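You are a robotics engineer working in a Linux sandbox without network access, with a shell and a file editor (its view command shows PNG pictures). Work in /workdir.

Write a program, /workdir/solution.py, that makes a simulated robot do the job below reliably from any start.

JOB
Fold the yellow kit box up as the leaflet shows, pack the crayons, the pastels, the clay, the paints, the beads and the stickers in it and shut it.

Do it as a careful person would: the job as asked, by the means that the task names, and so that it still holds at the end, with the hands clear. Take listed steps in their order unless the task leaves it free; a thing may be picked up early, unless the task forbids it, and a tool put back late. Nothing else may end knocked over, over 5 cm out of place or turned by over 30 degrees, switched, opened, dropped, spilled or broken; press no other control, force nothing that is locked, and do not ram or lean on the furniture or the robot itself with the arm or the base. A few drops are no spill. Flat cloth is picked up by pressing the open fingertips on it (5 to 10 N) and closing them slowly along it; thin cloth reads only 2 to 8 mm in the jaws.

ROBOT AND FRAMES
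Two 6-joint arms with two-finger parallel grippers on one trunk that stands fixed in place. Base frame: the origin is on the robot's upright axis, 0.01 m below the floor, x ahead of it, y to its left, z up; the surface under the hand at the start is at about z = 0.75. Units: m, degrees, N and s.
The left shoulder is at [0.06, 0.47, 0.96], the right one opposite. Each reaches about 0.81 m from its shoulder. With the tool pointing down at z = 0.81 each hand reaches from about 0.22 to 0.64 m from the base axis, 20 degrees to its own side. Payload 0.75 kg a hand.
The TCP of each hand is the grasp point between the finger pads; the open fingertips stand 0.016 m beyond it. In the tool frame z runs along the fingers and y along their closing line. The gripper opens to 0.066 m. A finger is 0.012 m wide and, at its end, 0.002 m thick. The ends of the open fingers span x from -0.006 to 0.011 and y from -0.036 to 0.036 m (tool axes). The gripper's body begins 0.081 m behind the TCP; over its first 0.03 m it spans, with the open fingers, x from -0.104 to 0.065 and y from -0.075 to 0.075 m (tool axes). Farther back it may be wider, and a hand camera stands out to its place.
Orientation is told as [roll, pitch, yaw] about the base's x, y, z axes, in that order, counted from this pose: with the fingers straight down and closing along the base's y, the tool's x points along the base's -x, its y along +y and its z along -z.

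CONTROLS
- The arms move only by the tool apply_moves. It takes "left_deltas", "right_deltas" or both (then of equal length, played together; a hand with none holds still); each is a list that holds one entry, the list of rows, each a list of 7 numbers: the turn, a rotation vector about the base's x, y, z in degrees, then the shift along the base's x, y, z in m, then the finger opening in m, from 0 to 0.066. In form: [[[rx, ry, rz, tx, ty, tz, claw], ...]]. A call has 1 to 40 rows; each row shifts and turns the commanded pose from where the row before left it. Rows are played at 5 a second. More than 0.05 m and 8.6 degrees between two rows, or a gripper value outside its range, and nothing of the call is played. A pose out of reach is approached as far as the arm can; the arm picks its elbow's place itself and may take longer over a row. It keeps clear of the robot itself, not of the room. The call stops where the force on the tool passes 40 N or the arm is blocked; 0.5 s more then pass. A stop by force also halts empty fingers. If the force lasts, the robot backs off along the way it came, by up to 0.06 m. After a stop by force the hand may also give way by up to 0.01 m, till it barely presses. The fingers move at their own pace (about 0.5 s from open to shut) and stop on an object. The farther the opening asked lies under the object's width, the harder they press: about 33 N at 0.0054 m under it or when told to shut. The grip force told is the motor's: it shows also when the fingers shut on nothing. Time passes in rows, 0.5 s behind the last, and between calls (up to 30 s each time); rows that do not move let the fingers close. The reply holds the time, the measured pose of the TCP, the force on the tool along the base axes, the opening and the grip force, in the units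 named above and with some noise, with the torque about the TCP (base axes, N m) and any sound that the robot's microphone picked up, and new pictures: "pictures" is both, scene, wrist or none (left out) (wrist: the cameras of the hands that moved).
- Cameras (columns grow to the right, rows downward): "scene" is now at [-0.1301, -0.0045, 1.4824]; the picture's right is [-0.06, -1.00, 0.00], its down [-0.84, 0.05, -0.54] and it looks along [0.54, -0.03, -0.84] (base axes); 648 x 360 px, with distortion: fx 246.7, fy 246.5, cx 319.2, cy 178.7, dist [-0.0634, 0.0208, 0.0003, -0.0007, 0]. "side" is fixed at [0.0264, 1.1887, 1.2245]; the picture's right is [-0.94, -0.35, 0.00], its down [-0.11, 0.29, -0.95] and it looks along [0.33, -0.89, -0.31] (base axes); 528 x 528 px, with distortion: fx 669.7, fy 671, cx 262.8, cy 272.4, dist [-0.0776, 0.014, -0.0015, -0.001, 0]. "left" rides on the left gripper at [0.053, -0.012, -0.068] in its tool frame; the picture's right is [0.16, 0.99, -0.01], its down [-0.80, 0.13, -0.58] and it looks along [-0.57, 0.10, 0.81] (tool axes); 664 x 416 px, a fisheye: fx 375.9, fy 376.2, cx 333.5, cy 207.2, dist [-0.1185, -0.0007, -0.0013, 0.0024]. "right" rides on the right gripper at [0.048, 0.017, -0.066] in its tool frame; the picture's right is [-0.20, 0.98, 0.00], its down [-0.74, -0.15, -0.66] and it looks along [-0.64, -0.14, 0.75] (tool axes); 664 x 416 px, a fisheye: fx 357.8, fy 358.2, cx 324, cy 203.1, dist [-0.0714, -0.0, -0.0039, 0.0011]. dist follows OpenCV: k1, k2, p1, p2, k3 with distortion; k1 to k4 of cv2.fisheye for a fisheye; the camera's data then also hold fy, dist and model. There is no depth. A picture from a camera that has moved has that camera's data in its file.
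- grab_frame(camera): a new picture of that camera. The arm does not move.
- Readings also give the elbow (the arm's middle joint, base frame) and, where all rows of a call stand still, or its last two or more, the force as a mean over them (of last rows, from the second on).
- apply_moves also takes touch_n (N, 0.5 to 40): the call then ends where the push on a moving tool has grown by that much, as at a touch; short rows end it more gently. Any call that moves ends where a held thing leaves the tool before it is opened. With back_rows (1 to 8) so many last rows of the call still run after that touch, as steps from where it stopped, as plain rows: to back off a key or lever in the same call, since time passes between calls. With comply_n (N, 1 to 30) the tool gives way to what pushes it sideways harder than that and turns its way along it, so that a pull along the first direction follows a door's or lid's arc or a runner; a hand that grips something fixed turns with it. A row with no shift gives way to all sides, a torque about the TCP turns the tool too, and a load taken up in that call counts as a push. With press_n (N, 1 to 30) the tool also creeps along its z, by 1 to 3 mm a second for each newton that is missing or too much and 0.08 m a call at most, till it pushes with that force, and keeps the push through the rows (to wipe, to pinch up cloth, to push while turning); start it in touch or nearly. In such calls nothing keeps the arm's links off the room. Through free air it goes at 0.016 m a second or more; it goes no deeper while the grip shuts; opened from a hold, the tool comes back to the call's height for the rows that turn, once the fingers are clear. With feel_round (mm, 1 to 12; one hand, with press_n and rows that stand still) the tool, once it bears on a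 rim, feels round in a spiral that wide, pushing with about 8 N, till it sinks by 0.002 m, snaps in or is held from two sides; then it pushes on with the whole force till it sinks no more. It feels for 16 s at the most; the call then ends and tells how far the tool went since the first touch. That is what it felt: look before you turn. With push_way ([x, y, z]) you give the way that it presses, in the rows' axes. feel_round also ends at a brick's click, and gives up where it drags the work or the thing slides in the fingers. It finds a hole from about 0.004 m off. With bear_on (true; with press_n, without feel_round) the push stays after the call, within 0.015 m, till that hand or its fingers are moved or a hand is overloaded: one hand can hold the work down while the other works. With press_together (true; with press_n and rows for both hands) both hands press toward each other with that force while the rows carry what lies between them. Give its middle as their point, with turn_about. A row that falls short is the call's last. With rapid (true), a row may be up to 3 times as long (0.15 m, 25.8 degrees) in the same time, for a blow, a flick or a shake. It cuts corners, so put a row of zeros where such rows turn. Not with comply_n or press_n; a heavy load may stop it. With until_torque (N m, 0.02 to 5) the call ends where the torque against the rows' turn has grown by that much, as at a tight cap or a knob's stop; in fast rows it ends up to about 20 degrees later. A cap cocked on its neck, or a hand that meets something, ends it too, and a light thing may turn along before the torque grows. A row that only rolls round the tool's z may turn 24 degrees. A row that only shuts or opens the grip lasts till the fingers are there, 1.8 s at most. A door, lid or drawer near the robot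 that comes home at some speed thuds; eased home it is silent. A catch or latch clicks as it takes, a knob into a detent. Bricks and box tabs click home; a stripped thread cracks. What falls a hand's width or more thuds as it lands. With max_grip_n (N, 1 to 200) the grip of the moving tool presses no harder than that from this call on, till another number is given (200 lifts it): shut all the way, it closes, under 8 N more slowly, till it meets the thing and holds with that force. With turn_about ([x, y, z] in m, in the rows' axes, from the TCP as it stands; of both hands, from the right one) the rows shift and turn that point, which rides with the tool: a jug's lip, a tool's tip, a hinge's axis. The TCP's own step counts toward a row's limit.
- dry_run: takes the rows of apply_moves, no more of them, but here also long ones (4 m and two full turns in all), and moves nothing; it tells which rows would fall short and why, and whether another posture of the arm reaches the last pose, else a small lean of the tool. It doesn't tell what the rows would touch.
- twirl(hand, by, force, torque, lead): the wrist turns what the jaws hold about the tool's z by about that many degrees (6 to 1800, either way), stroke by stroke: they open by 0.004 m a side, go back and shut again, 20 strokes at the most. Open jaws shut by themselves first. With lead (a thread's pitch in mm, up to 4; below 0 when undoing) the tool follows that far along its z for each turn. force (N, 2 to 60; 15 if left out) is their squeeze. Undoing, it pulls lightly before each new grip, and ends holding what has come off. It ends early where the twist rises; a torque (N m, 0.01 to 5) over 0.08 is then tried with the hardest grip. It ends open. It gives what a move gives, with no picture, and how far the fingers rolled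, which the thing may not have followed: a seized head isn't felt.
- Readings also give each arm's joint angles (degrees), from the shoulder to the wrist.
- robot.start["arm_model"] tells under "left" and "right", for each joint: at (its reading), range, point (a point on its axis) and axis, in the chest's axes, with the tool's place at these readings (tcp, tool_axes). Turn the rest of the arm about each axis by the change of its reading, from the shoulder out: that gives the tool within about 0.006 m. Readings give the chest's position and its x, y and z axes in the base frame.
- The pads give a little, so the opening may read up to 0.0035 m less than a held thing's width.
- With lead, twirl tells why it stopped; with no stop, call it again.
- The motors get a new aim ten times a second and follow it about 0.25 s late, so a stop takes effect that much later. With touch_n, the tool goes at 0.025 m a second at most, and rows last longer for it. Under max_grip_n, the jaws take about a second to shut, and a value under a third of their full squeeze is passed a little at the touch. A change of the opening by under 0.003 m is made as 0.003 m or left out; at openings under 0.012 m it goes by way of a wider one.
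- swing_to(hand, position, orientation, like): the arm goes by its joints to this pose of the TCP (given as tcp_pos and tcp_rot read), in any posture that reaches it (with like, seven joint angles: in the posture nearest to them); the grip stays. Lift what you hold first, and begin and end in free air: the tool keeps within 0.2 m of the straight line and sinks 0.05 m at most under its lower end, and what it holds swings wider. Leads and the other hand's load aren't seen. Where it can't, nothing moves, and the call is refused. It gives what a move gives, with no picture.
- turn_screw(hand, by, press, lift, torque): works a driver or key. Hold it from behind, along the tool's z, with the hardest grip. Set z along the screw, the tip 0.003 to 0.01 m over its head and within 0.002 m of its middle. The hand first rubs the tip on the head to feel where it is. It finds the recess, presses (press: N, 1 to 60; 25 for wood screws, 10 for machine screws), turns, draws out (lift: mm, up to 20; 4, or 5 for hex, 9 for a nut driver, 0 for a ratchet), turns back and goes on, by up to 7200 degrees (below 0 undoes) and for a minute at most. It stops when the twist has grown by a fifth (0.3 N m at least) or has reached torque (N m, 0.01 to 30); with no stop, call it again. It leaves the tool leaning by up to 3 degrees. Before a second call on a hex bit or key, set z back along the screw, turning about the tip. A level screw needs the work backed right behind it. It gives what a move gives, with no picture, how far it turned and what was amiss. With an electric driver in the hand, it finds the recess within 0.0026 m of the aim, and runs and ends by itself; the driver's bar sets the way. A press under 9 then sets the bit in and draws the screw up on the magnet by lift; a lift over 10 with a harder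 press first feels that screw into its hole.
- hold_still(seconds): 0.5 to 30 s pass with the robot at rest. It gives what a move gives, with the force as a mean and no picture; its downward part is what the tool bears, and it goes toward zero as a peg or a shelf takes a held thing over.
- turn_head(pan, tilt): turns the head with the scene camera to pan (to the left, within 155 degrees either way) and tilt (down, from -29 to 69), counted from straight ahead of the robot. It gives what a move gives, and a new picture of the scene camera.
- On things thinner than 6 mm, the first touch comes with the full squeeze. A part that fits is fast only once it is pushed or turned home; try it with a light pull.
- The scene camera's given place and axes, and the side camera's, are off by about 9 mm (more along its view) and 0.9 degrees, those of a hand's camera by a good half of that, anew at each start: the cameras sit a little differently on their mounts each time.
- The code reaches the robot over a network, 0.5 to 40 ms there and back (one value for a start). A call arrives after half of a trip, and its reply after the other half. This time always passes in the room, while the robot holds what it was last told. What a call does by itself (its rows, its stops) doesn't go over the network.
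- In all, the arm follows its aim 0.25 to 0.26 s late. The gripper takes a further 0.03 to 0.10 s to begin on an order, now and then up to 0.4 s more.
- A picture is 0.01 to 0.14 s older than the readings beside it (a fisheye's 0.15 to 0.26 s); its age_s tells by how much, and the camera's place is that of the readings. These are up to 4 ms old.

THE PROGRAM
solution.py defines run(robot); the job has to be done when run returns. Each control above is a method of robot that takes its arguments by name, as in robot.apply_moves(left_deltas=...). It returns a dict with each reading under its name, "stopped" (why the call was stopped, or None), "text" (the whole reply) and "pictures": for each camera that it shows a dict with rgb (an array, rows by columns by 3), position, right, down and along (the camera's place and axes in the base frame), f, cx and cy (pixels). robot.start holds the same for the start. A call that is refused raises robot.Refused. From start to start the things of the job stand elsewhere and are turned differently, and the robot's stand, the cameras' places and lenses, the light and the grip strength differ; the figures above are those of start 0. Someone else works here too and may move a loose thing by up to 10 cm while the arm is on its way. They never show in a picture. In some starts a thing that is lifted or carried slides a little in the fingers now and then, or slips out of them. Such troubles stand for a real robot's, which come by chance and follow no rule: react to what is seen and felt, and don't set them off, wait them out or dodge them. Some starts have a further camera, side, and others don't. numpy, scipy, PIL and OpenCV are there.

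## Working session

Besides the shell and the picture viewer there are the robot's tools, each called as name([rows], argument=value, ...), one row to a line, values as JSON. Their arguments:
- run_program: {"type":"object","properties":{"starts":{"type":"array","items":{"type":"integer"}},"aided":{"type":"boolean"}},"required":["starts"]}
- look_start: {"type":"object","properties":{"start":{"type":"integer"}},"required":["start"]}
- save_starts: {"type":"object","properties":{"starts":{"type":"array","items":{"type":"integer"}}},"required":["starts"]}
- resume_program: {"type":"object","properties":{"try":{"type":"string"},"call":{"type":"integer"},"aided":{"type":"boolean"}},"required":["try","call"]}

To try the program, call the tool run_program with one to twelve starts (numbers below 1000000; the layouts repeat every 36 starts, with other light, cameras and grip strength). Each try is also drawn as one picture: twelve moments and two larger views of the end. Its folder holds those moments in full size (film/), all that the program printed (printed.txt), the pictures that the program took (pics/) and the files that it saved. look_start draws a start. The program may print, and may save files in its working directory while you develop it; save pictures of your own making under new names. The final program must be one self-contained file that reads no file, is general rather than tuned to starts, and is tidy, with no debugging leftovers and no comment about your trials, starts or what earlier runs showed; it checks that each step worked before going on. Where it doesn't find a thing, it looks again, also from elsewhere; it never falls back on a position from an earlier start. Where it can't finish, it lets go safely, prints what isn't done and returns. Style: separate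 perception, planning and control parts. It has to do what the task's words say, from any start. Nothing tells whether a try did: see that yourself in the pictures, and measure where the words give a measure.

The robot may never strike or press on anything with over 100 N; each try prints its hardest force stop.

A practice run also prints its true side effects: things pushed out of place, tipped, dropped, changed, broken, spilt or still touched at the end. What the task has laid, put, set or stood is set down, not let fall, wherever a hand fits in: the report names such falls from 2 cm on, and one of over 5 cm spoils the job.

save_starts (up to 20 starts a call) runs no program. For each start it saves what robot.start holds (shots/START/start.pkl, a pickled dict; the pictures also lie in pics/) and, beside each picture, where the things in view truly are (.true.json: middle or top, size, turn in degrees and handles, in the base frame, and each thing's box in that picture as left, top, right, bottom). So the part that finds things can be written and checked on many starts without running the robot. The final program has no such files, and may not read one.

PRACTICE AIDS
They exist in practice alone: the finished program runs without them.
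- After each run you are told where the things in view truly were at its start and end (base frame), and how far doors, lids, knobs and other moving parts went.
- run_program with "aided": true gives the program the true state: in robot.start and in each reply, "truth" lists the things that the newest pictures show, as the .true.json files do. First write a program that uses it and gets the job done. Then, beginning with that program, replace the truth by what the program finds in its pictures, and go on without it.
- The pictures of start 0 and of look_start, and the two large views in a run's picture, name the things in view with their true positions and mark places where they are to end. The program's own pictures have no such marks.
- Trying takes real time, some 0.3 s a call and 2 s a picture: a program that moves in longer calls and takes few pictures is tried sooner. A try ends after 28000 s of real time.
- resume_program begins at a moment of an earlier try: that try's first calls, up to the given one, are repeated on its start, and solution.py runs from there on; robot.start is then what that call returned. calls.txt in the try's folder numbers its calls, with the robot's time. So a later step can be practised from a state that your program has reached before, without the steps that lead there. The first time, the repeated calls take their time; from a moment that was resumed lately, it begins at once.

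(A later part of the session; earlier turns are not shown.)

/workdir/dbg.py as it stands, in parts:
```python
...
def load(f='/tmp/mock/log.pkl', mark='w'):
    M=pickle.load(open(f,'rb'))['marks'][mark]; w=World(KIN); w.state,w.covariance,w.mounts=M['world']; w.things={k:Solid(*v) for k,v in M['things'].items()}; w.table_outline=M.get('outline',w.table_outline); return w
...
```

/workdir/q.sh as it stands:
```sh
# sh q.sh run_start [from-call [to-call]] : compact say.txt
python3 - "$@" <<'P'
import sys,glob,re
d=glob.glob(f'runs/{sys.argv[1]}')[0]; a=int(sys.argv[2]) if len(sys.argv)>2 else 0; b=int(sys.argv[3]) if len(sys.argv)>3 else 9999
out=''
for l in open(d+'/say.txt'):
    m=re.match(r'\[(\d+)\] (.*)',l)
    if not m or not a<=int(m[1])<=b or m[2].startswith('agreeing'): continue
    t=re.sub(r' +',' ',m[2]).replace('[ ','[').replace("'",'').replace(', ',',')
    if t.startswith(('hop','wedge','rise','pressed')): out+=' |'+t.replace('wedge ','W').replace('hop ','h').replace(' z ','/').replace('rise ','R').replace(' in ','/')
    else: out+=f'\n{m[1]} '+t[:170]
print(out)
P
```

```bash
cd /workdir && cat src/60_control.py src/30_box.py
```

```text
# ======================================================================================
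# Control
# ======================================================================================
Row = namedtuple("Row", "q width load heading", defaults=(None,))


class Servo:
    """Leads one soft arm's command by its sag and its friction, so that the joints arrive where they should."""

    def __init__(self, kinematics, reply):
        self.kinematics = kinematics
        self.read(reply)
        self.target = Row(self.q, OPEN, NO_LOAD)
        self.lean, self.bias = np.zeros(6), np.zeros(6)
        self.command = kinematics.forward(self.aim(self.q) + START_LEAD)

    def read(self, reply):
        self.q = self.kinematics.read_joints(reply)
        self.width = reply[self.kinematics.hand + "_width"]

    def aim(self, q):
        load = self.kinematics.gravity_load(q)
        return q - SAG_PER_LOAD * load + self.lean * (FRICTION + FRICTION_PER_LOAD * np.abs(load)) + self.bias

    def loaded(self, row):
        return row.q + self.kinematics.deflection(row.q, row.load)

    def advance(self, row):
        """The robot's row of seven numbers that leads on to this target."""
        loaded = self.loaded(row)
        if row.heading is None:
            change = (loaded - self.loaded(self.target)) / (0.04 * DEG) + (loaded - row.q) / (0.5 * DEG)
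        else:
            change = 0.25 * np.sign(self.kinematics.solve(pose(MM * row.heading) @ self.kinematics.forward(row.q), row.q) - row.q)
        self.lean = np.clip(self.lean + change, -1, 1)
        self.bias *= np.exp(-np.abs(row.q - self.target.q)[:5].max() / (40 * DEG))
        command = self.kinematics.forward(self.aim(loaded))
        turn = rotation_vector(command[:3, :3] @ self.command[:3, :3].T) / DEG
        deltas = np.r_[turn, command[:3, 3] - self.command[:3, 3], row.width]
        self.target, self.command = row, command
        return deltas

    def push(self):
        """The force with which the fingertips push, from how far the joints lag behind their aims."""
        compliance = np.stack([self.kinematics.deflection(self.q, axis) for axis in np.eye(6)[:3]], 1)
        return np.linalg.lstsq(compliance, self.loaded(self.target) - self.q, rcond=None)[0]

    def correct(self):
        """Learns from where the joints came to rest in free air."""
        error = self.target.q - self.q
        off = np.abs(error) > DEG * np.array([0.08, 0.08, 0.12, 0.2, 0.2, 0.5])
        self.bias += np.clip(error, -DEG, DEG) * off * np.where(error * self.lean > 0, 0.8, 0.3)
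        self.lean = np.sign(error) * off

    def recover(self):
        """After a stop the robot has put its command back to where the arm stands."""
        self.target = Row(self.q, self.target.width, NO_LOAD)
        self.lean, self.bias = np.zeros(6), np.zeros(6)
        self.command = self.kinematics.forward(self.aim(self.q))


class Arms:
    """Moves the fingertips of both hands along true paths and takes pictures."""

    def __init__(self, robot, world):
        self.robot, self.world = robot, world
        self.servos = {hand: Servo(world.kinematics[hand], robot.start) for hand in HANDS}
        self.offsets, self.clicks = dict.fromkeys(HANDS, 0 * Z), 0

    def tip(self, hand):
        return self.world.tip(hand, self.servos[hand].q)

    def target(self, hand):
        return self.world.tip(hand, self.servos[hand].target.q)

    def miss(self, hand):
        return self.tip(hand)[:3, 3] - self.target(hand)[:3, 3]

    def lower_finger(self, hand):
        tip, width = self.tip(hand), self.servos[hand].width
        return tip[:3, 3] - np.sign(tip[2, 1]) * tip[:3, 1] * width / 2

    def views(self, reply):
        joints = {hand: servo.q for hand, servo in self.servos.items()}
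        widths = {hand: servo.width for hand, servo in self.servos.items()}
        return [View(camera, picture, joints, widths, self.world.casts.get(camera, 1))
                for camera, picture in reply["pictures"].items() if camera != "side"]

    def look(self, *cameras):
        return [view for camera in cameras for view in self.views(self.robot.grab_frame(camera=camera))]

    def note(self, reply):
        """Takes in the readings of a reply; raises if the robot stopped."""
        self.clicks += reply["text"].count("click")
        for servo in self.servos.values():
            servo.read(reply)
            if reply["stopped"]:
                servo.recover()
        if reply["stopped"]:
            raise (Slip if "left the tool" in reply["stopped"] else Failure)(reply["stopped"])
        return reply

    def wait(self, seconds):
        self.note(self.robot.hold_still(seconds=seconds))

    def play(self, rows, rest=0, carrying=False, **options):
        """Plays equally long lists of rows, one for each hand that moves. A slip ends them only if `carrying`."""
        rows = {hand: part + part[-1:] * rest for hand, part in rows.items()}
        deltas = np.array([[self.servos[hand].advance(row) for row in part] for hand, part in rows.items()])
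        size = np.maximum(np.linalg.norm(deltas[..., :3], axis=2) / 8.5, np.linalg.norm(deltas[..., 3:6], axis=2) / 0.049)
        pieces = np.maximum(np.ceil(size.max(0)), 1).astype(int)
        deltas[..., :6] /= pieces[None, :, None]
        deltas = np.round(np.repeat(deltas, pieces, 1), 9)
        both = {hand: rows.get(hand, [servo.target] * len(pieces)) for hand, servo in self.servos.items()}
        for first in range(0, deltas.shape[1], 40):
            lists = {hand + "_deltas": [part[first:first + 40].tolist()] for hand, part in zip(rows, deltas)}
            try:
                self.note(self.robot.apply_moves(**lists, **options))
            except Slip as stop:
                if carrying:
                    raise
                played = first + int(re.findall(r"row (\d+)", f"{stop} row 40")[0])
                done = min(np.searchsorted(np.cumsum(pieces), played), len(pieces) - 1)
                return self.play({hand: part[done:] for hand, part in both.items()}, carrying=len(pieces) == 1, **options)

    def move(self, paths, rest=0, **options):
        """Follows straight lines through waypoints; the hands reach their n-th waypoints together."""
        rows = {hand: [self.servos[hand].target] for hand in paths}
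        for leg in zip(*([shifted(goal, self.offsets[hand]) for goal in path] for hand, path in paths.items())):
            starts = [self.world.tip(hand, rows[hand][-1].q) for hand in paths]
            count = 1
            for start, goal in zip(starts, leg):
                distance, angle = separation(start, goal.tip)
                count = max(count, int(np.ceil(max(distance / goal.pace, angle / min(7 * DEG, 8 * goal.pace)) - 0.2)))
            for hand, start, goal in zip(paths, starts, leg):
                before = rows[hand][-1]
                for share in np.arange(1, count + 1) / count:
                    q = self.world.joints_for(hand, blend(start, goal.tip, share), rows[hand][-1].q)
                    if q[2] < KINK + DEG or np.any(q < JOINT_RANGE[0]) or np.any(q > JOINT_RANGE[1]):
                        raise Failure(f"the {hand} hand cannot reach its way")
                    rows[hand].append(Row(q, before.width + share * (goal.width - before.width),
                                          before.load + share * (goal.load - before.load), goal.heading))
        self.play({hand: part[1:] for hand, part in rows.items()}, rest, **options)

    def land(self, goals):
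        """Lets the hands sink under their waypoints' loads till they bear; later moves keep to the height found."""
        self.offsets.update({hand: self.offsets[hand] * [1, 1, 0] + LANDING * Z for hand in goals})
        for _ in range(8):
            if not goals:
                return
            self.move({hand: [goal] for hand, goal in goals.items()}, rest=1)
            for hand in goals:
                self.offsets[hand] = self.offsets[hand] + self.miss(hand) * Z
            goals = {hand: goal for hand, goal in goals.items() if abs(self.miss(hand)[2]) > 0.5 * MM}

    def swing(self, goals, rest=0, carrying=False):
        """Moves by the joints through free air; `goals` holds joint angles and an opening for a hand."""
        self.offsets.update(dict.fromkeys(goals, 0 * Z))
        before = {hand: self.servos[hand].target[:2] for hand in HANDS}
        rows = {hand: [] for hand in HANDS}
        for station in Room(self.world).route(before, goals):
            count = 0
            for hand in HANDS:
                tips = [self.world.tip(hand, q) for q in np.linspace(before[hand][0], station[hand][0], 9)]
                distance, angle = 8 * np.max([separation(a, b) for a, b in zip(tips, tips[1:])], 0)
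                count = max(count, int(np.ceil(max(distance / 0.042, angle / (8 * DEG), 1e-3))))
            for hand in HANDS:
                rows[hand] += [Row(q, station[hand][1], NO_LOAD)
                               for q in np.linspace(before[hand][0], station[hand][0], count + 1)[1:]]
            before = station
        self.play({hand: rows[hand] for hand in goals}, rest, carrying)

    def station(self, hand, waypoint):
        return self.world.joints_for(hand, waypoint.tip), waypoint.width

    def first_stations(self, *plans):
        return {plan.hand: self.station(plan.hand, plan.stroke["approach"][0]) for plan in plans}

    def back_off(self):
        """After a stop: both hands let go and rise, the higher one first."""
        room = Room(self.world)
        for hand in sorted(HANDS, key=lambda hand: -self.tip(hand)[2, 3]):
            servo = self.servos[hand]
            rows = [Row(q, min(servo.width + 0.016, OPEN), NO_LOAD)
                    for q in np.linspace(servo.q, room.lifted(hand, servo.q, 0.07, 0), 8)]
            with suppress(Failure):
                self.play({hand: rows[:1] * 2 + rows}, max_grip_n=200)

    def settle(self, *hands, within=1.5 * MM):
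        """Works off what is left of the hands' errors in free air."""
        for _ in range(4):
            off = [hand for hand in hands if np.linalg.norm(self.miss(hand)) > within]
            if not off:
                return
            for hand in off:
                self.servos[hand].correct()
            self.play({hand: [self.servos[hand].target] for hand in off}, rest=1)


# ======================================================================================
# Model of the box: origin under the middle of its floor, x to its right side, y to its back
# ======================================================================================
CARD = 0.003
HALF_WIDTH, HALF_DEPTH, WALL, LID = 0.0965, 0.0915, 0.05, 0.1746
EAR_CREASE = 0.0883
Panel = namedtuple("Panel", "parent pivot axis outline creases")


def make_panels():
    """The blank's panels as they lie flat. `creases` numbers the outline's edges that are not cut."""
    def symmetric(half):
        return half + [(-x, y) for x, y in half[::-1]]

    panels = {
        "floor": Panel(None, (0, 0), X, symmetric([(0.0965, -0.0915), (0.0965, 0.0915)]), (0, 1, 2, 3)),
        "front wall": Panel("floor", (0, -0.0915), -X, symmetric([(0.097, -0.1415), (0.097, -0.0915)]), (1, 3)),
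        "wall top": Panel("front wall", (0, -0.1415), -X, symmetric([(0.094, -0.1485), (0.094, -0.1415)]), (1, 3)),
        "inner wall": Panel("wall top", (0, -0.1485), -X, symmetric(
            [(0.036, -0.195), (0.038, -0.1975), (0.068, -0.1975), (0.07, -0.195), (0.0905, -0.195),
             (0.0935, -0.1485)]), (5,)),
        "back wall": Panel("floor", (0, 0.0915), X, symmetric([(0.097, 0.0915), (0.097, 0.1417)]), (1, 3)),
        "lid": Panel("back wall", (0, 0.1417), X, symmetric([(0.094, 0.1417), (0.094, 0.3148)]), (0, 1, 2, 3)),
        "lid flap": Panel("lid", (0, 0.3148), X, symmetric([(0.09, 0.3148), (0.0785, 0.357)]), (3,)),
    }
    sided = {
        "side": Panel("floor", (0.0965, 0), -Y, [(0.0965, -0.0883), (0.1465, -0.0883), (0.1465, 0.0883),
                                                 (0.0965, 0.0883)], (0, 2, 3)),
        "front ear": Panel("side", (0.122, -0.0883), -X, [(0.1, -0.0883), (0.1, -0.1465), (0.135, -0.1465),
                                                          (0.1447, -0.127), (0.1447, -0.0883)], (4,)),
        "back ear": Panel("side", (0.122, 0.0883), X, [(0.145, 0.0883), (0.145, 0.125), (0.135, 0.1445),
                                                       (0.1, 0.1445), (0.1, 0.0883)], (4,)),
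        "lid wing": Panel("lid", (0.092, 0.228), -Y, [(0.094, 0.147), (0.108, 0.153), (0.122, 0.168),
                                                      (0.1365, 0.193), (0.1367, 0.291), (0.094, 0.3088)], (5,)),
    }
    for side, sign in (("right", 1), ("left", -1)):
        for name, panel in sided.items():
            panels[f"{side} {name}"] = Panel(
                f"{side} side" if panel.parent == "side" else panel.parent, (sign * panel.pivot[0], panel.pivot[1]),
                panel.axis * [1, sign, 1], [(sign * x, y) for x, y in panel.outline], panel.creases)
    return {name: panel._replace(pivot=np.array([*panel.pivot, CARD / 2]),
                                 outline=np.array([[x, y, CARD / 2] for x, y in panel.outline]))
            for name, panel in panels.items()}


PANELS = make_panels()
NAMES = list(PANELS)
HINGES = NAMES[1:]
FLAT_SOLIDS = {name: Solid(pose((panel.outline.min(0) + panel.outline.max(0)) / 2), np.ptp(panel.outline, axis=0) + CARD * Z)
               for name, panel in PANELS.items()}


def panel_frames(angles):
    """For each panel, the pose that carries it from the flat blank to its folded place."""
    frames = {"floor": np.eye(4)}
    for name in HINGES:
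        panel = PANELS[name]
        frames[name] = frames[panel.parent] @ turn_about(panel.pivot, panel.axis, angles.get(name, 0.0))
    return frames


def sample_edges(step=0.004):
    """Points along the panels' edges: place, outward direction, the panel's number and whether the edge is cut."""
    samples = []
    for number, panel in enumerate(PANELS.values()):
        for edge, (start, end) in enumerate(zip(panel.outline, np.roll(panel.outline, -1, 0))):
            length = np.linalg.norm(end - start)
            outward = cross(unit(end - start), Z)
            outward *= np.sign(outward @ (start - panel.outline.mean(0)))
            if length >= 0.008:
                samples += [(start + unit(end - start) * along, outward, number, edge not in panel.creases)
                            for along in np.linspace(0.003, length - 0.003, max(1, int(length / step)))]
    return [np.array(column) for column in zip(*samples)]


EDGE_POINTS, EDGE_OUTWARDS, EDGE_OWNERS, EDGE_CUT = sample_edges()
SLIT = (np.abs(np.abs(EDGE_POINTS[:, 0]) - 0.0985) < 0.002) & (np.abs(EDGE_POINTS[:, 1]) < 0.146)
BLANK_RIM = EDGE_CUT & ~SLIT
```

```bash
cd /workdir && ls runs/072_start115/pics | tail -42 | tr '\n' ' '; cat mont.py; python3 - <<'EOF'
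import pickle
L=pickle.load(open('runs/072_start115/log.pkl','rb'))['log']
for e in L:
    if e['pictures'] and e['n']>540:
        for t in e.get('truth') or ():
            if t['name']=='pastels' and e['n'] in (549,567,644,672,673,684,686,693,799): print(e['n'],{k:t[k] for k in t if k in('centre','size','turn','tilt')})
EOF
```

```text
755_right.json 755_right.png 766_scene.json 766_scene.png 768_left.json 768_left.png 772_scene.json 772_scene.png 774_left.json 774_left.png 775_right.json 775_right.png 787_scene.json 787_scene.png 789_left.json 789_left.png 793_scene.json 793_scene.png 795_left.json 795_left.png 796_right.json 796_right.png 809_scene.json 809_scene.png 811_left.json 811_left.png 815_scene.json 815_scene.png 817_left.json 817_left.png 818_right.json 818_right.png 830_scene.json 830_scene.png 832_left.json 832_left.png 836_scene.json 836_scene.png 838_left.json 838_left.png 839_right.json 839_right.png import sys,cv2,numpy as np,glob
# usage: mont.py out cols scale files...
out,cols,sc=sys.argv[1],int(sys.argv[2]),float(sys.argv[3])
ims=[]
for f in sys.argv[4:]:
    im=cv2.imread(f)
    if '_left' in f or '_right' in f: im=im[::-1,::-1].copy()
    k=min(664/im.shape[1],416/im.shape[0]); im=cv2.resize(im,None,fx=k*sc,fy=k*sc,interpolation=cv2.INTER_AREA if k*sc<1 else cv2.INTER_CUBIC)
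    c=np.zeros((int(416*sc)+1,int(664*sc)+1,3),np.uint8); c[:im.shape[0],:im.shape[1]]=(255*(im/255.)**0.75).astype(np.uint8)
    cv2.putText(c,f.split('/')[-1][:-4],(3,12),0,0.45,(0,255,0),1); ims.append(c)
while len(ims)%cols: ims.append(np.zeros_like(ims[0]))
cv2.imwrite(out,np.vstack([np.hstack(ims[i:i+cols]) for i in range(0,len(ims),cols)]))
549 {'centre': [0.523, -0.476, 0.743], 'size': [0.079, 0.045, 0.02], 'tilt': 0}
567 {'centre': [0.3, -0.047, 0.746], 'size': [0.079, 0.045, 0.02], 'tilt': 0}
644 {'centre': [0.299, -0.047, 0.746], 'size': [0.079, 0.045, 0.02], 'tilt': 0}
672 {'centre': [0.3, -0.044, 0.746], 'size': [0.079, 0.045, 0.02], 'tilt': 0}
673 {'centre': [0.3, -0.044, 0.746], 'size': [0.079, 0.045, 0.02], 'tilt': 0}
684 {'centre': [0.299, -0.034, 0.746], 'size': [0.079, 0.045, 0.02], 'tilt': 0}
686 {'centre': [0.299, -0.034, 0.746], 'size': [0.079, 0.045, 0.02], 'tilt': 0}
693 {'centre': [0.299, -0.034, 0.746], 'size': [0.079, 0.045, 0.02], 'tilt': 0}
799 {'centre': [0.297, 0.005, 0.746], 'size': [0.079, 0.045, 0.02], 'tilt': 0}
```

```bash
cd /workdir && ls runs/072_start115/pics | grep png | tail -42 | head -22 | tr '\n' ' '
```

```text
673_scene.png 675_left.png 676_right.png 680_left.png 683_left.png 686_left.png 689_left.png 692_left.png 695_left.png 710_scene.png 712_left.png 713_right.png 724_scene.png 726_left.png 730_scene.png 732_left.png 733_right.png 746_scene.png 748_left.png 752_scene.png 754_left.png 755_right.png 
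```

```bash
cd /workdir && P=runs/072_start115/pics; python3 mont.py v/m.png 2 1.0 $P/683_left.png $P/712_left.png $P/713_right.png $P/733_right.png
```

```text
(no output)
```

View /workdir/v/m.png

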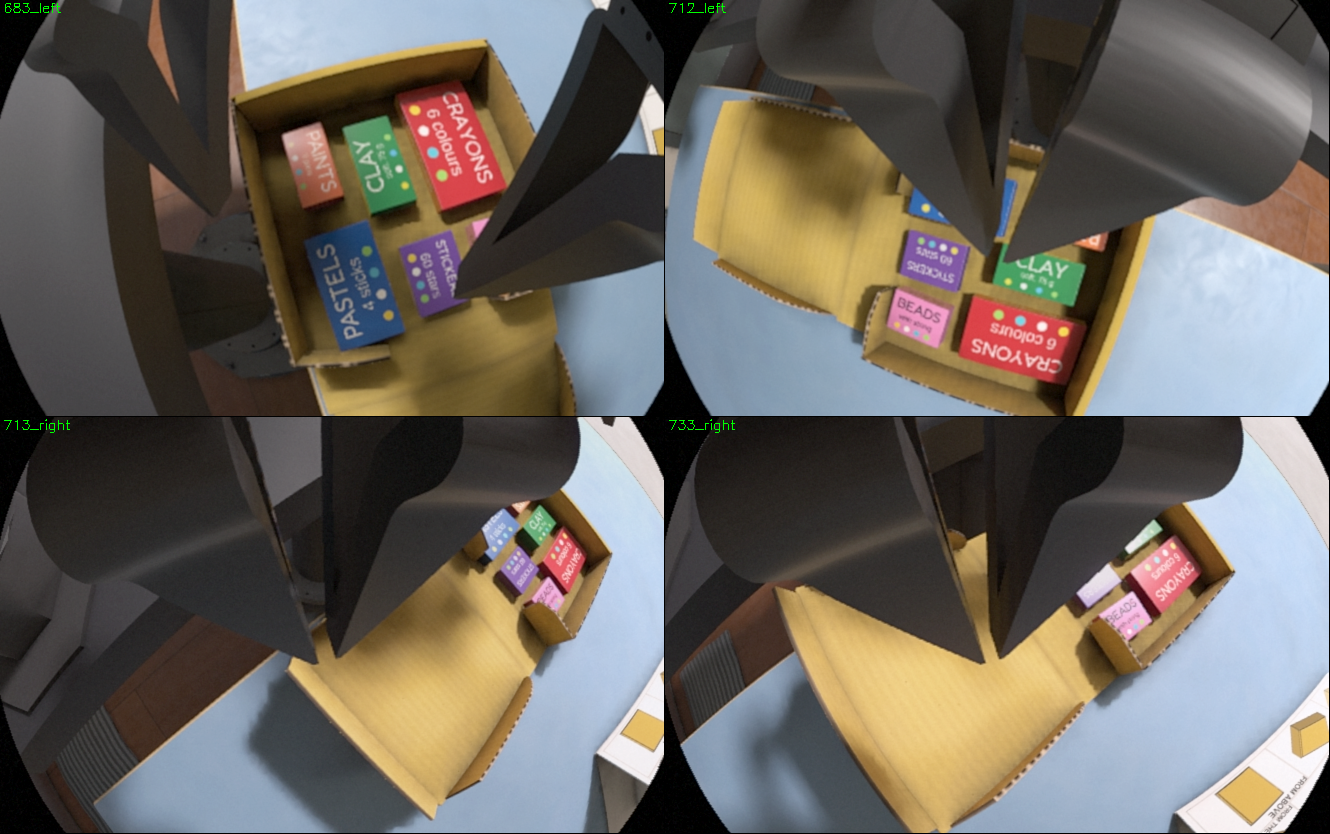

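```bash
cd /workdir && sh q.sh 072_start65 430 662 | grep -v "^[0-9]* seen" | cut -c1-120; cat ph.py; python3 ph.py '072*'
```

```text
434 pack crayons err [1.1 -1.3 -1.3] turn -1 w 54 in box [-47. -20.3 13.3]
439 pack pastels err [-0. 0.7 -1.8] turn -1 w 42 in box [219.9 302.2 11.3]
439 plan handling r 0.89 [-12,-1] |hop! -0.0 |hop@ 2.9
457 pack pastels err [0.4 1.2 -1.8] turn -1 w 39 in box [54.5 46.1 14.3]
462 pack clay err [0.8 2.6 -2.8] turn -0 w 38 in box [152.7 541.9 13.3]
462 plan handling r 0.08 [12,1] |hop! 0.5 |hop@ 5.4
483 pack clay err [0.9 -1.2 -2.8] turn -1 w 37 in box [12.2 -25.8 16.3]
488 pack paints err [-0. -0.6 -1.3] turn -0 w 33 in box [-219.8 -109.8 10.3]
488 plan handling l 0.13 [0,1] |hop! -0.4 |hop@ -1.4
508 pack paints err [0.1 1.2 -1.3] turn -0 w 33 in box [57. -41.1 13.3]
508 plan handling l 0.06 [0,-1] |hop! -0.9 |hop@ 3.2
528 pack paints err [-0.7 2.3 -1.3] turn -1 w 34 in box [55.9 -36.2 13.3]
533 pack beads err [-0.2 -0.4 -1.8] turn 0 w 36 in box [-317.8 -109.4 12.3]
533 plan handling l 0.41 [-24,1] |hop! -1.3 |hop@ -1.6
555 pack beads err [-1.2 4.6 -1.8] turn -0 w 36 in box [-53.5 51.1 15.3]
560 pack stickers err [-0.1 -1.7 -1.3] turn -1 w 37 in box [-135.8 -310.9 9.3]
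560 plan handling l 0.48 [24,-1] |hop! -0.1 |hop@ 3.4
583 pack stickers err [-0.9 2.8 -1.3] turn -1 w 36 in box [-3.4 52.1 12.3]
591 pack crayons err [0.1 0.3 -1.3] turn -1 w 55 in box [-48.6 -19.1 13.3]
594 pack pastels err [-0. 2.1 -1.8] turn -1 w 39 in box [53.3 48.8 14.3]
597 pack clay err [1. -0.4 -2.8] turn 0 w 37 in box [2.4 -21.2 16.3]
597 plan handling l 0.09 [12,-1] |hop! -2.3 |hop@ 18.5
605 FAILED a finger has come down on a pack
618 plan dragging r 0.49 [right side,0,0,1] |hop! 1.0
643 pack clay err [-0.9 2.2 -2.8] turn 1 w 37 in box [1. -21.8 16.3]
646 pack paints err [-0.2 2.1 -1.3] turn 1 w 33 in box [54.6 -33.6 13.3]
649 pack beads err [-0.2 2.9 -1.8] turn -1 w 35 in box [-53.1 55.1 15.3]
652 pack stickers err [0.9 1.7 -1.3] turn 0 w 36 in box [-2.1 54.2 12.3]
652 == mark p t 1439.9
652 plan dragging r 0.13 [left side,0.05,0,-1] |hop! 0.4
# ph.py pattern: history of true pack places in the box
from lib import *
for d in sorted(glob.glob(f'runs/{sys.argv[1]}')):
    P=pickle.load(open(d+'/log.pkl','rb')); H={}; B=None
    for e in P['log']:
        T={t['name']:t for t in e.get('truth') or ()} if e['pictures'] else {}
        if 'true' in e: B=inverse(P['marks']['cal']['offset'])@e['true'][0] if 'cal' in P['marks'] else inverse(next(iter(P['marks'].values()))['offset'])@e['true'][0]
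        if B is None or not ('true' in e or 'inspect' in e): continue
        for n in PACKS:
            if n in T:
                p=transform(inverse(B),T[n]['centre'])[:2]-SLOTS[n]
                if np.abs(p).max()<.04 and (n not in H or np.abs(p-H[n][-1][1]).max()>2.5*MM): H.setdefault(n,[]).append((e['n'],p,T[n]['size']))
    print(d[5:],'; '.join(n[:3]+'(%.0f) '%(max(h[0][2])/MM)+' '.join(('%d:'%k if len(h)>1 else '')+'%.0f,%.0f'%(*p/MM,) for k,p,_ in h) for n,h in H.items()))
072_start100 cra(94) 437:-2,-1 462:1,-2 581:-3,-3; pai(66) -0,-2; sti(50) 490:1,-3 581:-2,-3; pas(79) 520:1,-1 581:-3,0; cla(75) 2,1; bea(48) 581:-4,-1 636:-2,-0
072_start103 cra(92) 483:-1,1 509:5,1 565:2,-0 638:-1,-1; pas(76) 2,-4; pai(64) 2,0; cla(73) 2,2; bea(46) -1,3; sti(54) 3,0
072_start106 cra(87) 454:0,-2 482:3,-3 595:-1,-2; pai(62) 482:3,-5 595:-0,-4; sti(52) 511:1,-2 595:-1,-1; pas(69) 538:-1,3 595:-4,4; cla(72) 564:1,4 595:-2,5; bea(45) 1,3
072_start109 cla(65) 501:1,0 527:-2,0 572:1,0 633:6,1 662:-4,1 667:-7,1 769:1,-4; bea(48) 527:-2,1 572:1,2 607:-2,3 633:1,3 662:7,3 667:1,2; sti(54) 551:2,4 572:5,4 662:9,5 667:3,5; cra(90) 607:-3,0 633:0,-0 662:5,-0 667:2,-1 729:-2,-0; pas(75) 633:-1,-3 662:4,-3 667:-1,-2 831:-1,1; pai(66) 662:0,-3 667:-3,-2
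072_start112 cra(82) 496:-3,-1 596:-0,0 743:-0,-2; cla(67) 524:0,1 596:3,1 624:-1,-1; bea(45) 552:2,-3 596:6,-2 651:-1,-4 656:-6,-5; pas(75) 596:1,2 719:-2,3; pai(66) 624:-0,3 656:-2,5; sti(50) 651:3,0 656:-1,1
072_start115 cra(93) 487:-1,-2 516:5,-5 544:1,-4 567:5,-3 592:0,-5 715:0,-2 728:2,-11; pai(58) 516:0,-3 544:-4,-3 567:0,-3 728:3,-16; bea(48) 544:-2,1 567:2,2 637:-1,2 708:-1,-0 728:-8,-21; pas(79) 567:-0,7 686:-1,2 708:-0,-3 728:8,-27; cla(65) 592:2,3 715:2,6; sti(50) 632:-1,4 735:-2,8
072_start50 cra(90) 504:0,-0 595:3,0 639:0,0; cla(69) 528:-0,-2 639:-6,-2; sti(56) 555:2,-2 595:-3,-3 639:-7,-2 686:0,-0 691:3,-0; pas(78) 595:-0,0 639:-4,1; pai(67) 622:3,3 639:-2,5; bea(49) 686:-2,-1 691:1,-1
072_start63 cla(65) 449:-0,-1 572:8,-1 598:5,-1; pai(59) 473:2,-2 527:-3,-1 572:5,-0 598:2,-0 667:1,-3; sti(50) 500:2,-4 527:-4,-4 572:1,-3 598:-3,-3; cra(82) 527:-2,1 572:7,2 598:2,2; pas(77) 572:2,1 598:-3,0; bea(48) 598:-2,1 689:1,4
072_start65 cra(93) 434:1,5 457:7,5 483:-0,3 614:-8,3 726:-10,-11; pas(75) 457:3,4 633:-0,5 726:6,-20; cla(75) 483:4,4 508:-2,5 555:-6,6 692:-8,9 749:-7,6 821:-6,10; pai(67) 508:2,-4 528:1,1 555:-3,1 726:2,-12; bea(48) 555:1,-4 588:1,-1 726:-7,-20 806:-9,-21; sti(50) 583:-0,-1 678:-0,2 821:0,6
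072_start66 cra(83) 456:4,-4 538:12,-7 570:2,-4 797:-1,-6 821:-13,-8 937:-5,-10; cla(75) 481:3,-3 514:-2,-4 538:1,-6 570:-9,-3 847:2,1 901:1,-2; pai(60) 514:2,-2 538:2,-8 570:-8,-6 737:-0,-8 821:5,-8; pas(80) 563:1,5 570:-9,7 676:-3,7 705:0,7 901:1,2; bea(45) 633:3,2 937:11,2; sti(52) 2,4
072_start88 cra(93) 459:-1,-4 478:8,6 500:-2,-3 614:3,-5 640:0,-5; bea(51) 526:1,4 614:4,4; sti(51) 1,-2; pas(71) -1,-4; cla(65) 0,-4; pai(60) 4,4
072_start93 cra(82) 432:-1,-2 455:2,-2 514:0,-12 533:-3,-2; pas(73) 455:1,-7 664:-2,-5; cla(71) 478:-1,-4 514:-1,-8 533:-3,-5; pai(58) 634:0,4 746:-2,4; bea(51) -2,1; sti(53) -1,4
```

```bash
cd /workdir && sh q.sh 072_start66 640 950 | cut -c1-140; sh q.sh 072_start109 640 770 | grep -v "^[0-9]* seen" | cut -c1-120
```

```text
644 pack stickers False True
646 plan handling r 0.29 [12,1] |hop! -2.5 |hop@ 1.7
676 pack stickers False True
681 pack stickers err [-2.6 1.3 1.7] turn -2 w 39 in box [196.2 85.1 6.3]
681 plan handling r 0.10 [12,1] |hop! 0.3 |hop@ 1.7
705 pack stickers err [-2.2 0.4 1.7] turn -0 w 37 in box [-3.4 56.5 9.3]
710 seen err 1.3 0.1 -0.2 lbe=92/86
713 pack crayons err [-0.5 1. 1.7] turn -1 w 48 in box [-46. -30.2 10.3]
716 pack pastels err [-1.3 1. 1.2] turn 0 w 43 in box [51. 48.6 11.3]
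719 pack clay err [-0.9 0.7 1.2] turn -1 w 37 in box [-1.5 -33.6 12.3]
719 plan handling r 0.11 [0,1] |hop! -1.5 |hop@ 18.0
728 FAILED a finger has come down on a pack
737 seen err 0.9 -0.7 -0.4 lbe=93/86
740 pack clay err [-1.2 0.6 1.2] turn 1 w 37 in box [-1. -32.5 12.3]
740 plan handling r 0.13 [0,1] |hop! -2.1 |hop@ 18.0
748 FAILED a finger has come down on a pack
757 seen err 1.4 0.3 -0.3 lf=44/51 lbe=93/86
760 pack clay err [-0.8 1.6 1.2] turn 1 w 37 in box [-0.2 -33. 12.3]
760 plan handling r 0.14 [0,1] |hop! -1.7 |hop@ 18.8
768 FAILED a finger has come down on a pack
777 seen err 0.8 -0.5 -0.4 lf=44/51 lbe=93/86
780 pack clay err [-0.5 1.3 1.2] turn 0 w 37 in box [-0.1 -33. 12.3]
780 plan handling r 0.15 [0,1] |hop! 0.5 |hop@ 17.8
788 FAILED a finger has come down on a pack
797 seen err 1.6 0.2 -0.1 lf=45/51 lbe=93/86
800 pack clay err [-1. 2. 1.2] turn -0 w 37 in box [-0.6 -32.8 12.3]
800 plan handling r 0.16 [0,1] |hop! -3.2 |hop@ 9.4
812 FAILED a finger has come down on a pack
821 seen err 1.3 -0.2 -0.1 lf=45/51 lbe=93/86
824 pack clay err [-1.7 0.4 1.2] turn 1 w 36 in box [-1.1 -33. 12.3]
824 plan handling r 0.16 [0,1] |hop! -1.9 |hop@ 1.5
847 pack clay err [-1.8 1.3 1.2] turn -0 w 37 in box [9.8 -28.9 12.3]
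850 pack paints err [1.8 -2.1 0.7] turn -1 w 30 in box [60. -44.2 11.3]
856 pack beads err [-4. 1.7 1.2] turn -1 w 33 in box [-53.3 57.6 12.3]
859 pack stickers err [-2. 0.9 1.7] turn -0 w 37 in box [-1.3 57.4 9.3]
859 == mark p t 1816.3
859 plan dragging r 0.06 [right side,0.05,0,-1] |hop! 1.2
870 seen err 2.1 0.3 -0.1 lf=44/51 lbe=93/86
870 plan lid_lifti r 0.05 [right lid wing,0.025,15,-1] l 0.39 [0.03,30,-1] |hop! -0.1
889 seen err 1.9 -1.0 0.2 bw=12/12 lbe=93/86
889 plan lid_swing r 0.59 [0.02,-10,-1,45] l 0.38 [0.03,30,-1] |hop! -1.8
901 seen err 1.1 5.0 -0.2 bw=94/90 l=64/66 rbe=84/90
904 seen err 0.9 0.9 0.1 bw=91/90 l=68/66 rbe=82/90 |pressed 15.6 |pressed 15.4 |pressed 14.6
917 FAILED the lid does not go down
924 seen err 2.2 -1.5 -0.0 bw=84/87 l=91/87 rbe=83/89
924 plan lid_press l 0.14 [10,0,0] r 0.00 [array([0.3,0.1,1.4,0. ,1.5,0. ])] |hop! 0.3 |pressed 16.6 |pressed 15.9 |pressed 15.0
930 FAILED the lid does not go down
937 seen err 1.1 -1.3 0.1 bw=85/88 l=92/93 rbe=79/89 llw=102/137
937 plan lid_press l 0.15 [10,0,0] r 0.00 [array([0.3,0.1,1.4,0. ,1.5,0. ])] |hop! 1.6 |pressed -1.2
950 seen err 0.8 -1.5 0.1 bw=85/88 l=92/94 rbe=77/89
950 == mark l t 2024.8
 |hop! 0.9 |hop@ -0.8
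662 pack paints err [0.1 0.4 -1. ] turn -1 w 33 in box [56. -39.5 12.9]
670 pack crayons err [0.3 0.3 0.1] turn -0 w 52 in box [-46. -25.5 11.9]
673 pack pastels err [0.5 0.8 -0.4] turn -0 w 40 in box [50.5 40.2 12.9]
676 pack clay err [0.6 1.5 -1.4] turn -1 w 33 in box [1. -28.2 14.9]
676 plan handling l 0.09 [0,-1] |hop! -0.6 |hop@ 15.7
683 FAILED a finger has come down on a pack
695 pack clay err [-0.5 -0.3 -1.4] turn 0 w 31 in box [0.6 -28.6 14.9]
695 plan handling l 0.09 [0,-1] |hop! -0.9 |hop@ 15.8
700 FAILED a finger has come down on a pack
712 pack clay err [0. 0.4 -1.4] turn 1 w 32 in box [0.5 -27.3 14.9]
712 plan handling l 0.11 [0,-1] |hop! -2.1 |hop@ 15.9
720 FAILED a finger has come down on a pack
732 pack clay err [0.1 0.4 -1.4] turn 1 w 31 in box [0.7 -27.4 14.9]
732 plan handling l 0.11 [0,-1] |hop! 0.8 |hop@ 15.5
737 FAILED a finger has come down on a pack
749 pack clay err [-0.4 0.1 -1.4] turn 1 w 31 in box [0.9 -27.5 14.9]
749 plan handling l 0.11 [0,-1] |hop! -1.8 |hop@ 3.2
769 pack clay err [-0.2 0.4 -1.4] turn -0 w 33 in box [10. -33.4 14.9]
```

```bash
cd /workdir && cat src/47_things.py && sed -n 1,110p src/40_vision.py
```

```text
# ======================================================================================
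# Perception: the packs and the leaflet
# ======================================================================================
LOOKALIKES = {"paints": ["card"], "crayons": ["paints"], "beads": ["crayons"]}
ABOVE_PACKS = 0.025
LEAFLET_SIZE, LEAFLET_LEAN = np.array([0.004, 0.42, 0.3]), 30 * DEG


def rectangle(length, width, yaw):
    """A turned rectangle as a mask of plan cells."""
    x, y, _ = np.moveaxis(CELL * np.mgrid[-20:21, -20:21, :1].transpose(1, 2, 3, 0)[:, :, 0] @ rotation(Z * yaw), -1, 0)
    return ((np.abs(x) < length / 2) & (np.abs(y) < width / 2)).astype(np.float32)


def average(plan, mask):
    return cv2.filter2D(plan, -1, mask / mask.sum(), borderType=cv2.BORDER_CONSTANT)


def find_pack(view, eye, name, ground, allowed, on_card=False, lenience=0.7):
    """A pack that lies at the height `ground` within the allowed pixels, as a solid, or None.

    Colours that look like its own count as much as `lenience` tells.
    """
    size = PACKS[name].size
    pixels = plan_pixels(view, eye, ground + size[2] / 2)
    lookalikes = [colour for colour in LOOKALIKES.get(name, ()) if colour != "card" or not on_card]
    own = sample((view.mask(name) + lenience * view.mask(*lookalikes)) * allowed, pixels)
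    bare = sample(view.mask("table"), pixels) + on_card
    best = (-np.inf,)
    for yaw in np.arange(0, 180, 15) * DEG:
        ring = rectangle(*size[:2] + 0.04, yaw) - rectangle(*size[:2] + 0.016, yaw)
        scores = (average(own, rectangle(*size[:2], yaw)) - average(own, ring)) * np.minimum(average(bare, ring) / 0.55, 1)
        best = max(best, (scores.max(), *PLAN[np.unravel_index(np.argmax(scores), scores.shape)], yaw))
    if best[0] < 0.4:
        return None
    return fit_pack(view, eye, name, ground, allowed, *best[1:])


def fit_pack(view, eye, name, ground, allowed, x, y, yaw):
    """Fits a pack's place and size to how far its patch of colour reaches in each direction."""
    def solid(values):
        size = PACKS[name].size * (*values[3:], 1)
        return Solid(level_pose(*values[:2], ground + size[2] / 2, values[2]), size)

    start = np.array([x, y, yaw, 1, 1])
    core = view.silhouette(eye, corners(solid([x, y, yaw, 0.8, 0.8])))
    if not core.any() or view.mask("table")[core].mean() > 0.6:
        return None
    colour = view.chroma[core]
    rivals = np.min([np.abs(view.chroma - view.tints[other]) for other in ("table", "card", "grey")], 0)
    patch = np.abs(view.chroma - np.median(colour.real) - 1j * np.median(colour.imag)) < np.minimum(rivals, 0.35)
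    patch &= allowed & view.silhouette(eye, corners(solid(start)._replace(size=PACKS[name].size + (0.03, 0.03, 0))))
    patch &= view.brightness > 0.2 * np.median(view.brightness[core])
    _, parts = cv2.connectedComponents(cv2.morphologyEx(patch.astype(np.uint8), cv2.MORPH_OPEN, np.ones((3, 3))))
    patch = np.isin(parts, parts[core & (parts > 0)])
    if not patch.any():
        return None
    directions = polar(np.arange(0, 360, 5) * DEG)
    reach = (np.argwhere(patch)[:, ::-1] @ directions).max(0) + 0.5

    def misfit(values):
        return np.r_[(view.project(eye, corners(solid(values))) @ directions).max(0) - reach, 30 * (values[3:] - 1), 30 * (values[3] - values[4])]

    fits = [least_squares(misfit, start + (0, 0, turn, 0, 0), loss="soft_l1", x_scale=(MM, MM, DEG, 0.02, 0.02))
            for turn in (0, np.pi / 2)]
    best = min(fits, key=lambda fit: fit.cost).x
    return solid(best) if 0.75 < best[3:].min() and best[3:].max() < 1.2 else None


def box_silhouette(view, world):
    return box_mask(view, world.eye(view), world.edge_points()) > 0


def find_packs(view, world, names):
    """Those of the named packs that the picture shows on the table."""
    eye, found = world.eye(view), {}
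    allowed = open_table(view, eye, world, 1, ABOVE_PACKS) & ~box_silhouette(view, world)
    for lenience, name in itertools.product((0, 0.7), names):
        pack = name not in found and find_pack(view, eye, name, world.table, allowed, lenience=lenience)
        if pack:
            found[name] = pack
            allowed &= ~view.silhouette(eye, corners(pack))
    return found


def find_pack_near(view, world, name, near=None):
    """A pack in a close picture, on the box or on the table, and if given not far from where it was.

    What lies just there on the table is taken for it even if glare has bleached it.
    """
    eye, box, value = world.eye(view), box_silhouette(view, world), view.rgb.max(2)
    allowed = open_table(view, eye, world, 1, ABOVE_PACKS) | box
    if near:
        allowed &= view.silhouette(eye, corners(near._replace(size=near.size + (0.24, 0.24, 0))))
    beside = allowed & ~box & ~view.silhouette(eye, *(corners(world.things[each]) for each in PACKS if each in world.things and each != name))
    shaded_card = box.any() and (view.mask("paints") > 0) & (value < 0.7 * np.median(value[box]))
    return (find_pack(view, eye, name, world.table, beside)
            or find_pack(view, eye, name, world.table + CARD, allowed & box & ~shaded_card, on_card=True)
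            or near and fit_pack(view, eye, name, world.table, beside, *near.pose[:2, 3], np.arctan2(*near.pose[1::-1, 0])))


def plainness(view, world, name, pack):
    """The share of a pack that shows in its colour; glare or a poor fit lessens it."""
    return view.mask(name)[view.silhouette(world.eye(view), corners(pack))].mean() if pack else 0


def find_table(view, eye, table):
    """The outline of as much of the table's top as the picture shows."""
    plan = sample(view.mask("table"), plan_pixels(view, eye, table)) > 0.5
    _, parts, stats, _ = cv2.connectedComponentsWithStats(cv2.morphologyEx(plan.astype(np.uint8), cv2.MORPH_OPEN, np.ones((7, 7))))
    if not parts.any():
        raise Failure("the table is not to be seen")
    large = (parts > 0) & (stats[parts, cv2.CC_STAT_AREA] > 0.25 * stats[1:, cv2.CC_STAT_AREA].max())
    hull = cv2.convexHull(PLAN[large].astype(np.float32))[:, 0]
    return np.c_[hull, np.full(len(hull), table)]


def find_leaflet(view, eye, table):
    """The leaflet as a leaning slab, from where its white lower edge stands on the table, or None."""
    plan = sample(view.white - view.mask("table"), plan_pixels(view, eye, table))
    half = LEAFLET_SIZE[1] / 2
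    along = np.linspace(0.01 - half, half - 0.01, 40)
    white = [(x, y, 0) for x in (0.005, 0.012) for y in along]
    bare = [(-x, y, 0) for x, y, _ in white] + [(x, side * (half + y), 0) for x in (0.005, 0.012)
                                                 for side in (1, -1) for y in np.arange(0.01, 0.07, 0.01)]
    score, x, y, yaw = search_plan(plan, np.array(white + bare), np.repeat([1, -1], [len(white), len(bare)]), range(-60, 61))
    if score < 0.5:
        return None
    return Solid(level_pose(x, y, table, yaw) @ pose(axes=rotation(Y * LEAFLET_LEAN)) @ pose(LEAFLET_SIZE * Z / 2), LEAFLET_SIZE)


# ======================================================================================
# Perception: pictures
# ======================================================================================
Pack = namedtuple("Pack", "size hue saturation")
PACKS = {"crayons": Pack(MM * np.array([87, 51.5, 18]), 5, 0.68), "pastels": Pack(MM * np.array([75, 43, 19]), 214, 0.62),
         "clay": Pack(MM * np.array([70, 36, 21]), 128, 0.56), "paints": Pack(MM * np.array([62, 32, 18]), 27, 0.7),
         "beads": Pack(MM * np.array([48, 36, 21]), 333, 0.42), "stickers": Pack(MM * np.array([52, 40, 16]), 272, 0.42)}
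COLOURS = [*PACKS, "table", "card", "grey", "dark"]


def tint(hue, saturation):
    return saturation * np.exp(1j * DEG * hue)


def muted(chroma):
    """Strong colours differ by their hue alone; their saturation changes with the gloss."""
    return chroma / np.maximum(np.abs(chroma) / 0.62, 1)


class View:
    """One picture with its lens and the state of the arms when it was taken; `cast` is the camera's colour cast."""

    def __init__(self, camera, picture, joints, widths, cast=1):
        self.camera, self.lens, self.joints, self.widths = camera, picture, joints, widths
        self.rgb = cv2.GaussianBlur(np.float32(np.divide(picture["rgb"], cast)), (0, 0), 0.8)
        self.brightness = self.rgb.mean(2)
        self.warmth = self.rgb[..., 0] - self.rgb[..., 2]
        self.yellowness = self.warmth / (3 * self.brightness + 30)
        left, _, right = np.linalg.svd(np.stack([picture[axis] for axis in ("right", "down", "along")], 1))
        self.given_pose = pose(picture["position"], left @ right)

    def balanced(self, cast):
        return View(self.camera, self.lens, self.joints, self.widths, cast)

    @cached_property
    def chroma(self):
        """Each pixel's saturation and hue as one complex number."""
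        hue, saturation, _ = cv2.split(cv2.cvtColor(self.rgb / 255, cv2.COLOR_RGB2HSV))
        return tint(hue, saturation)

    @cached_property
    def tints(self):
        """The chroma of each of COLOURS in this picture's light."""
        hue, saturation = np.angle(self.chroma, deg=True) % 360, np.abs(self.chroma)

        def typical(first, last, least, default):
            chosen = (hue > first) & (hue < last) & (saturation > least) & (self.brightness > 55)
            return (np.median(hue[chosen]), np.median(saturation[chosen])) if chosen.mean() > 0.01 else default

        table, card = typical(140, 245, 0.13, (200, 0.3)), typical(34, 65, 0.45, (44, 0.68))
        tints = {name: tint(pack.hue, pack.saturation) for name, pack in PACKS.items()}
        tints.update(table=tint(table[0], min(table[1], 0.48)), card=tint(*card), grey=0)
        tints.update(pastels=tint(214, max(0.58, abs(tints["table"]) + 0.26)), paints=tint(card[0] - 15, card[1]))
        return tints

    @cached_property
    def labels(self):
        """For each pixel, the number of the nearest of COLOURS."""
        nearest = np.argmin([np.abs(muted(self.chroma) - muted(each)) for each in self.tints.values()], 0)
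        return np.where(self.rgb.max(2) > 33, nearest, COLOURS.index("dark"))

    def mask(self, *colours):
        return np.isin(self.labels, [COLOURS.index(colour) for colour in colours]).astype(np.float32)

    @cached_property
    def white(self):
        table = self.brightness[self.mask("table") > 0]
        return self.mask("grey") * (self.brightness > 0.8 * np.median(np.r_[table, 255]))

    @cached_property
    def backdrop(self):
        """+1 where the picture shows card, -1 where it shows the table or the leaflet."""
        paper = cv2.morphologyEx(cv2.morphologyEx(self.white, cv2.MORPH_OPEN, np.ones((3, 3))), cv2.MORPH_CLOSE, np.ones((21, 21)))
        return np.where(paper * (self.camera not in HANDS), -1, (self.yellowness > 0.12) - self.mask("table"))

    def pixels(self, local):
        """Where points given in the camera's frame show in the picture."""
        k = self.lens["dist"]
        if self.lens["model"] == "fisheye":
            radius = np.hypot(local[..., 0], local[..., 1]) + 1e-12
            angle = np.minimum(np.arctan2(radius, local[..., 2]), 1.5)
            square = angle ** 2
            scale = angle * (1 + square * (k[0] + square * (k[1] + square * (k[2] + square * k[3])))) / radius
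            x, y = local[..., 0] * scale, local[..., 1] * scale
        else:
            depth = np.maximum(local[..., 2], 1e-3)
            a, b = local[..., 0] / depth, local[..., 1] / depth
            square = np.minimum(a * a + b * b, 4)
            scale = 1 + square * (k[0] + square * (k[1] + square * k[4]))
            x = a * scale + 2 * k[2] * a * b + k[3] * (square + 2 * a * a)
            y = b * scale + k[2] * (square + 2 * b * b) + 2 * k[3] * a * b
        return np.stack([self.lens["f"] * x + self.lens["cx"], self.lens["fy"] * y + self.lens["cy"]], -1)

    def project(self, eye, points):
        return self.pixels((points - eye[:3, 3]) @ eye[:3, :3])

    def silhouette(self, eye, *bodies):
        """Mask of what convex bodies, each given by its corners, cover in the picture."""
        mask = np.zeros(self.brightness.shape, np.uint8)
        for body in bodies:
            cv2.fillConvexPoly(mask, cv2.convexHull(np.round(self.project(eye, body)).astype(np.int32)), 1)
        return mask > 0

    def hidden(self, mount):
        """Mask of the fingers in the picture of their own camera."""
        width = self.widths[self.camera]
        blade = np.concatenate([finger_section(height, width) for height in np.arange(0, 0.061, 0.01)])
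        root = np.array(list(itertools.product((-0.02, 0.022), width / 2 + np.linspace(0, 0.034, 4), (-0.042, -0.07))))
        return self.silhouette(mount, blade, root, blade * [1, -1, 1], root * [1, -1, 1])
```

```bash
cd /workdir && cat lib.py; head -3 runs/072_start88/say.txt; ls runs/072_start88/pics | grep png | tail -48 | tr '\n' ' '
```

```text
import os; os.environ['OMP_NUM_THREADS']=os.environ['OPENBLAS_NUM_THREADS']='1'
import glob,pickle,json,sys,time
for f in sorted(glob.glob('/workdir/src/[0-9]*.py')): exec(compile(open(f).read(),f,'exec'))
np.set_printoptions(precision=2,suppress=True,linewidth=200)
from dev import truth,true_box,shot
from plot import plot,grid
KIN={h:Kinematics(h) for h in HANDS}
def views_of(e,cams=('left','right','scene')):
    return [View(c,p,{h:KIN[h].read_joints(e) for h in HANDS},{h:e[h+'_width'] for h in HANDS}) for c,p in e.get('pictures',{}).items() if c in cams]
def logged(run,upto=1e9):
    """[(entry, View, World)] for every picture that a run took"""
    d=sorted(glob.glob(f'/workdir/runs/{run}*'))[0]; P=pickle.load(open(d+'/log.pkl','rb')); L=P['log']; files=[f for f in sorted(glob.glob(d+'/pics/*.png'),key=lambda f:int(os.path.basename(f).split('_')[0])) if '/000_' not in f and 'side' not in f]
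    E=[e for e in L[1:] if e['pictures']]; out=[]
    for e,f in zip(E,files[-len(E):]):
        if e['n']>upto: break
        c=[c for c in e['pictures'] if c!='side'][0]; assert c in f; p=dict(e['pictures'][c],rgb=cv2.imread(f)[...,::-1]); w=World(KIN); w.state=e['state'].copy(); w.mounts=e['mounts']
        out.append((e,View(c,p,{h:e['servo'][h]['q'] for h in HANDS},{h:e['servo'][h]['w'] for h in HANDS}),w))
    return out
_CASTS=pickle.load(open('/workdir/casts.pkl','rb')) if os.path.exists('/workdir/casts.pkl') else {}
def casts_of(path):
    """colour casts of the start to which a run folder or file belongs"""
    i=int(re.findall(r'_start(\d+)',path)[0])
    if i not in _CASTS:
        for d in sorted(glob.glob(f'/workdir/runs/*_start{i}'))[::-1]:
            if not os.path.exists(d+'/log.pkl'): continue
            M=pickle.load(open(d+'/log.pkl','rb'))['marks'].get('cal')
            if not M: continue
            if M.get('casts'): _CASTS[i]=M['casts']; break
            V=[v for e,v,w in logged(os.path.basename(d),M['n'])]; w=World(KIN); w.state=M['world'][0]
            V=V[[v.camera for v in V].index('scene'):]
            c={'scene':typical_colour(V[:1],PLATE_POINTS)}; scene=V[0].balanced(c['scene'])
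            table=transform(w.box,(EDGE_POINTS+.05*EDGE_OUTWARDS)[BLANK_RIM]); table=table[sample(scene.mask('table'),scene.project(scene.given_pose,table))>.9]
            for h in HANDS: c[h]=typical_colour([v for v in V if v.camera==h],table)/typical_colour([scene],table)
            _CASTS[i]=c; break
        else: _CASTS[i]={}
        pickle.dump(_CASTS,open('/workdir/casts.pkl','wb'))
    return _CASTS[i]
[36] agreeing [332, 207, 146, 144, 167, 176, 183, 134, 149, 153, 209, 93, 76, 166, 212]
[36] == mark cal t 75.2
[36] table 0.7451 True [ 1.5 -3. ] [-0.7 -0.5] [-1.3 -2.2] paints [ 0.5 -3.2] [ 2.5 -1.2]
713_right.png 715_scene.png 717_scene.png 725_scene.png 727_left.png 728_right.png 730_scene.png 732_scene.png 734_left.png 735_right.png 737_scene.png 739_scene.png 749_scene.png 751_left.png 752_right.png 754_scene.png 756_scene.png 758_left.png 759_right.png 763_left.png 766_left.png 769_left.png 787_left.png 790_left.png 794_left.png 796_scene.png 798_scene.png 800_left.png 801_right.png 803_scene.png 805_scene.png 807_scene.png 809_left.png 810_right.png 813_left.png 816_left.png 819_left.png 822_left.png 825_left.png 828_left.png 830_scene.png 832_scene.png 834_left.png 835_right.png 837_scene.png 839_scene.png 842_left.png 845_left.png 
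```

```bash
cd /workdir && P=runs/072_start88/pics; python3 mont.py v/m.png 2 1.0 $P/001_scene.png $P/715_scene.png $P/763_left.png $P/787_left.png; ls $P | head -12 | tr '\n' ' '
```

```text
000_left.json 000_left.png 000_right.json 000_right.png 000_scene.json 000_scene.png 000_side.json 000_side.png 001_left.json 001_left.png 002_right.json 002_right.png [ WARN:0@0.011] global loadsave.cpp:275 findDecoder imread_('runs/072_start88/pics/001_scene.png'): can't open/read file: check file path/integrity
Traceback (most recent call last):
  File "/workdir/mont.py", line 8, in <module>
    k=min(664/im.shape[1],416/im.shape[0]); im=cv2.resize(im,None,fx=k*sc,fy=k*sc,interpolation=cv2.INTER_AREA if k*sc<1 else cv2.INTER_CUBIC)
              ^^^^^^^^
AttributeError: 'NoneType' object has no attribute 'shape'
```

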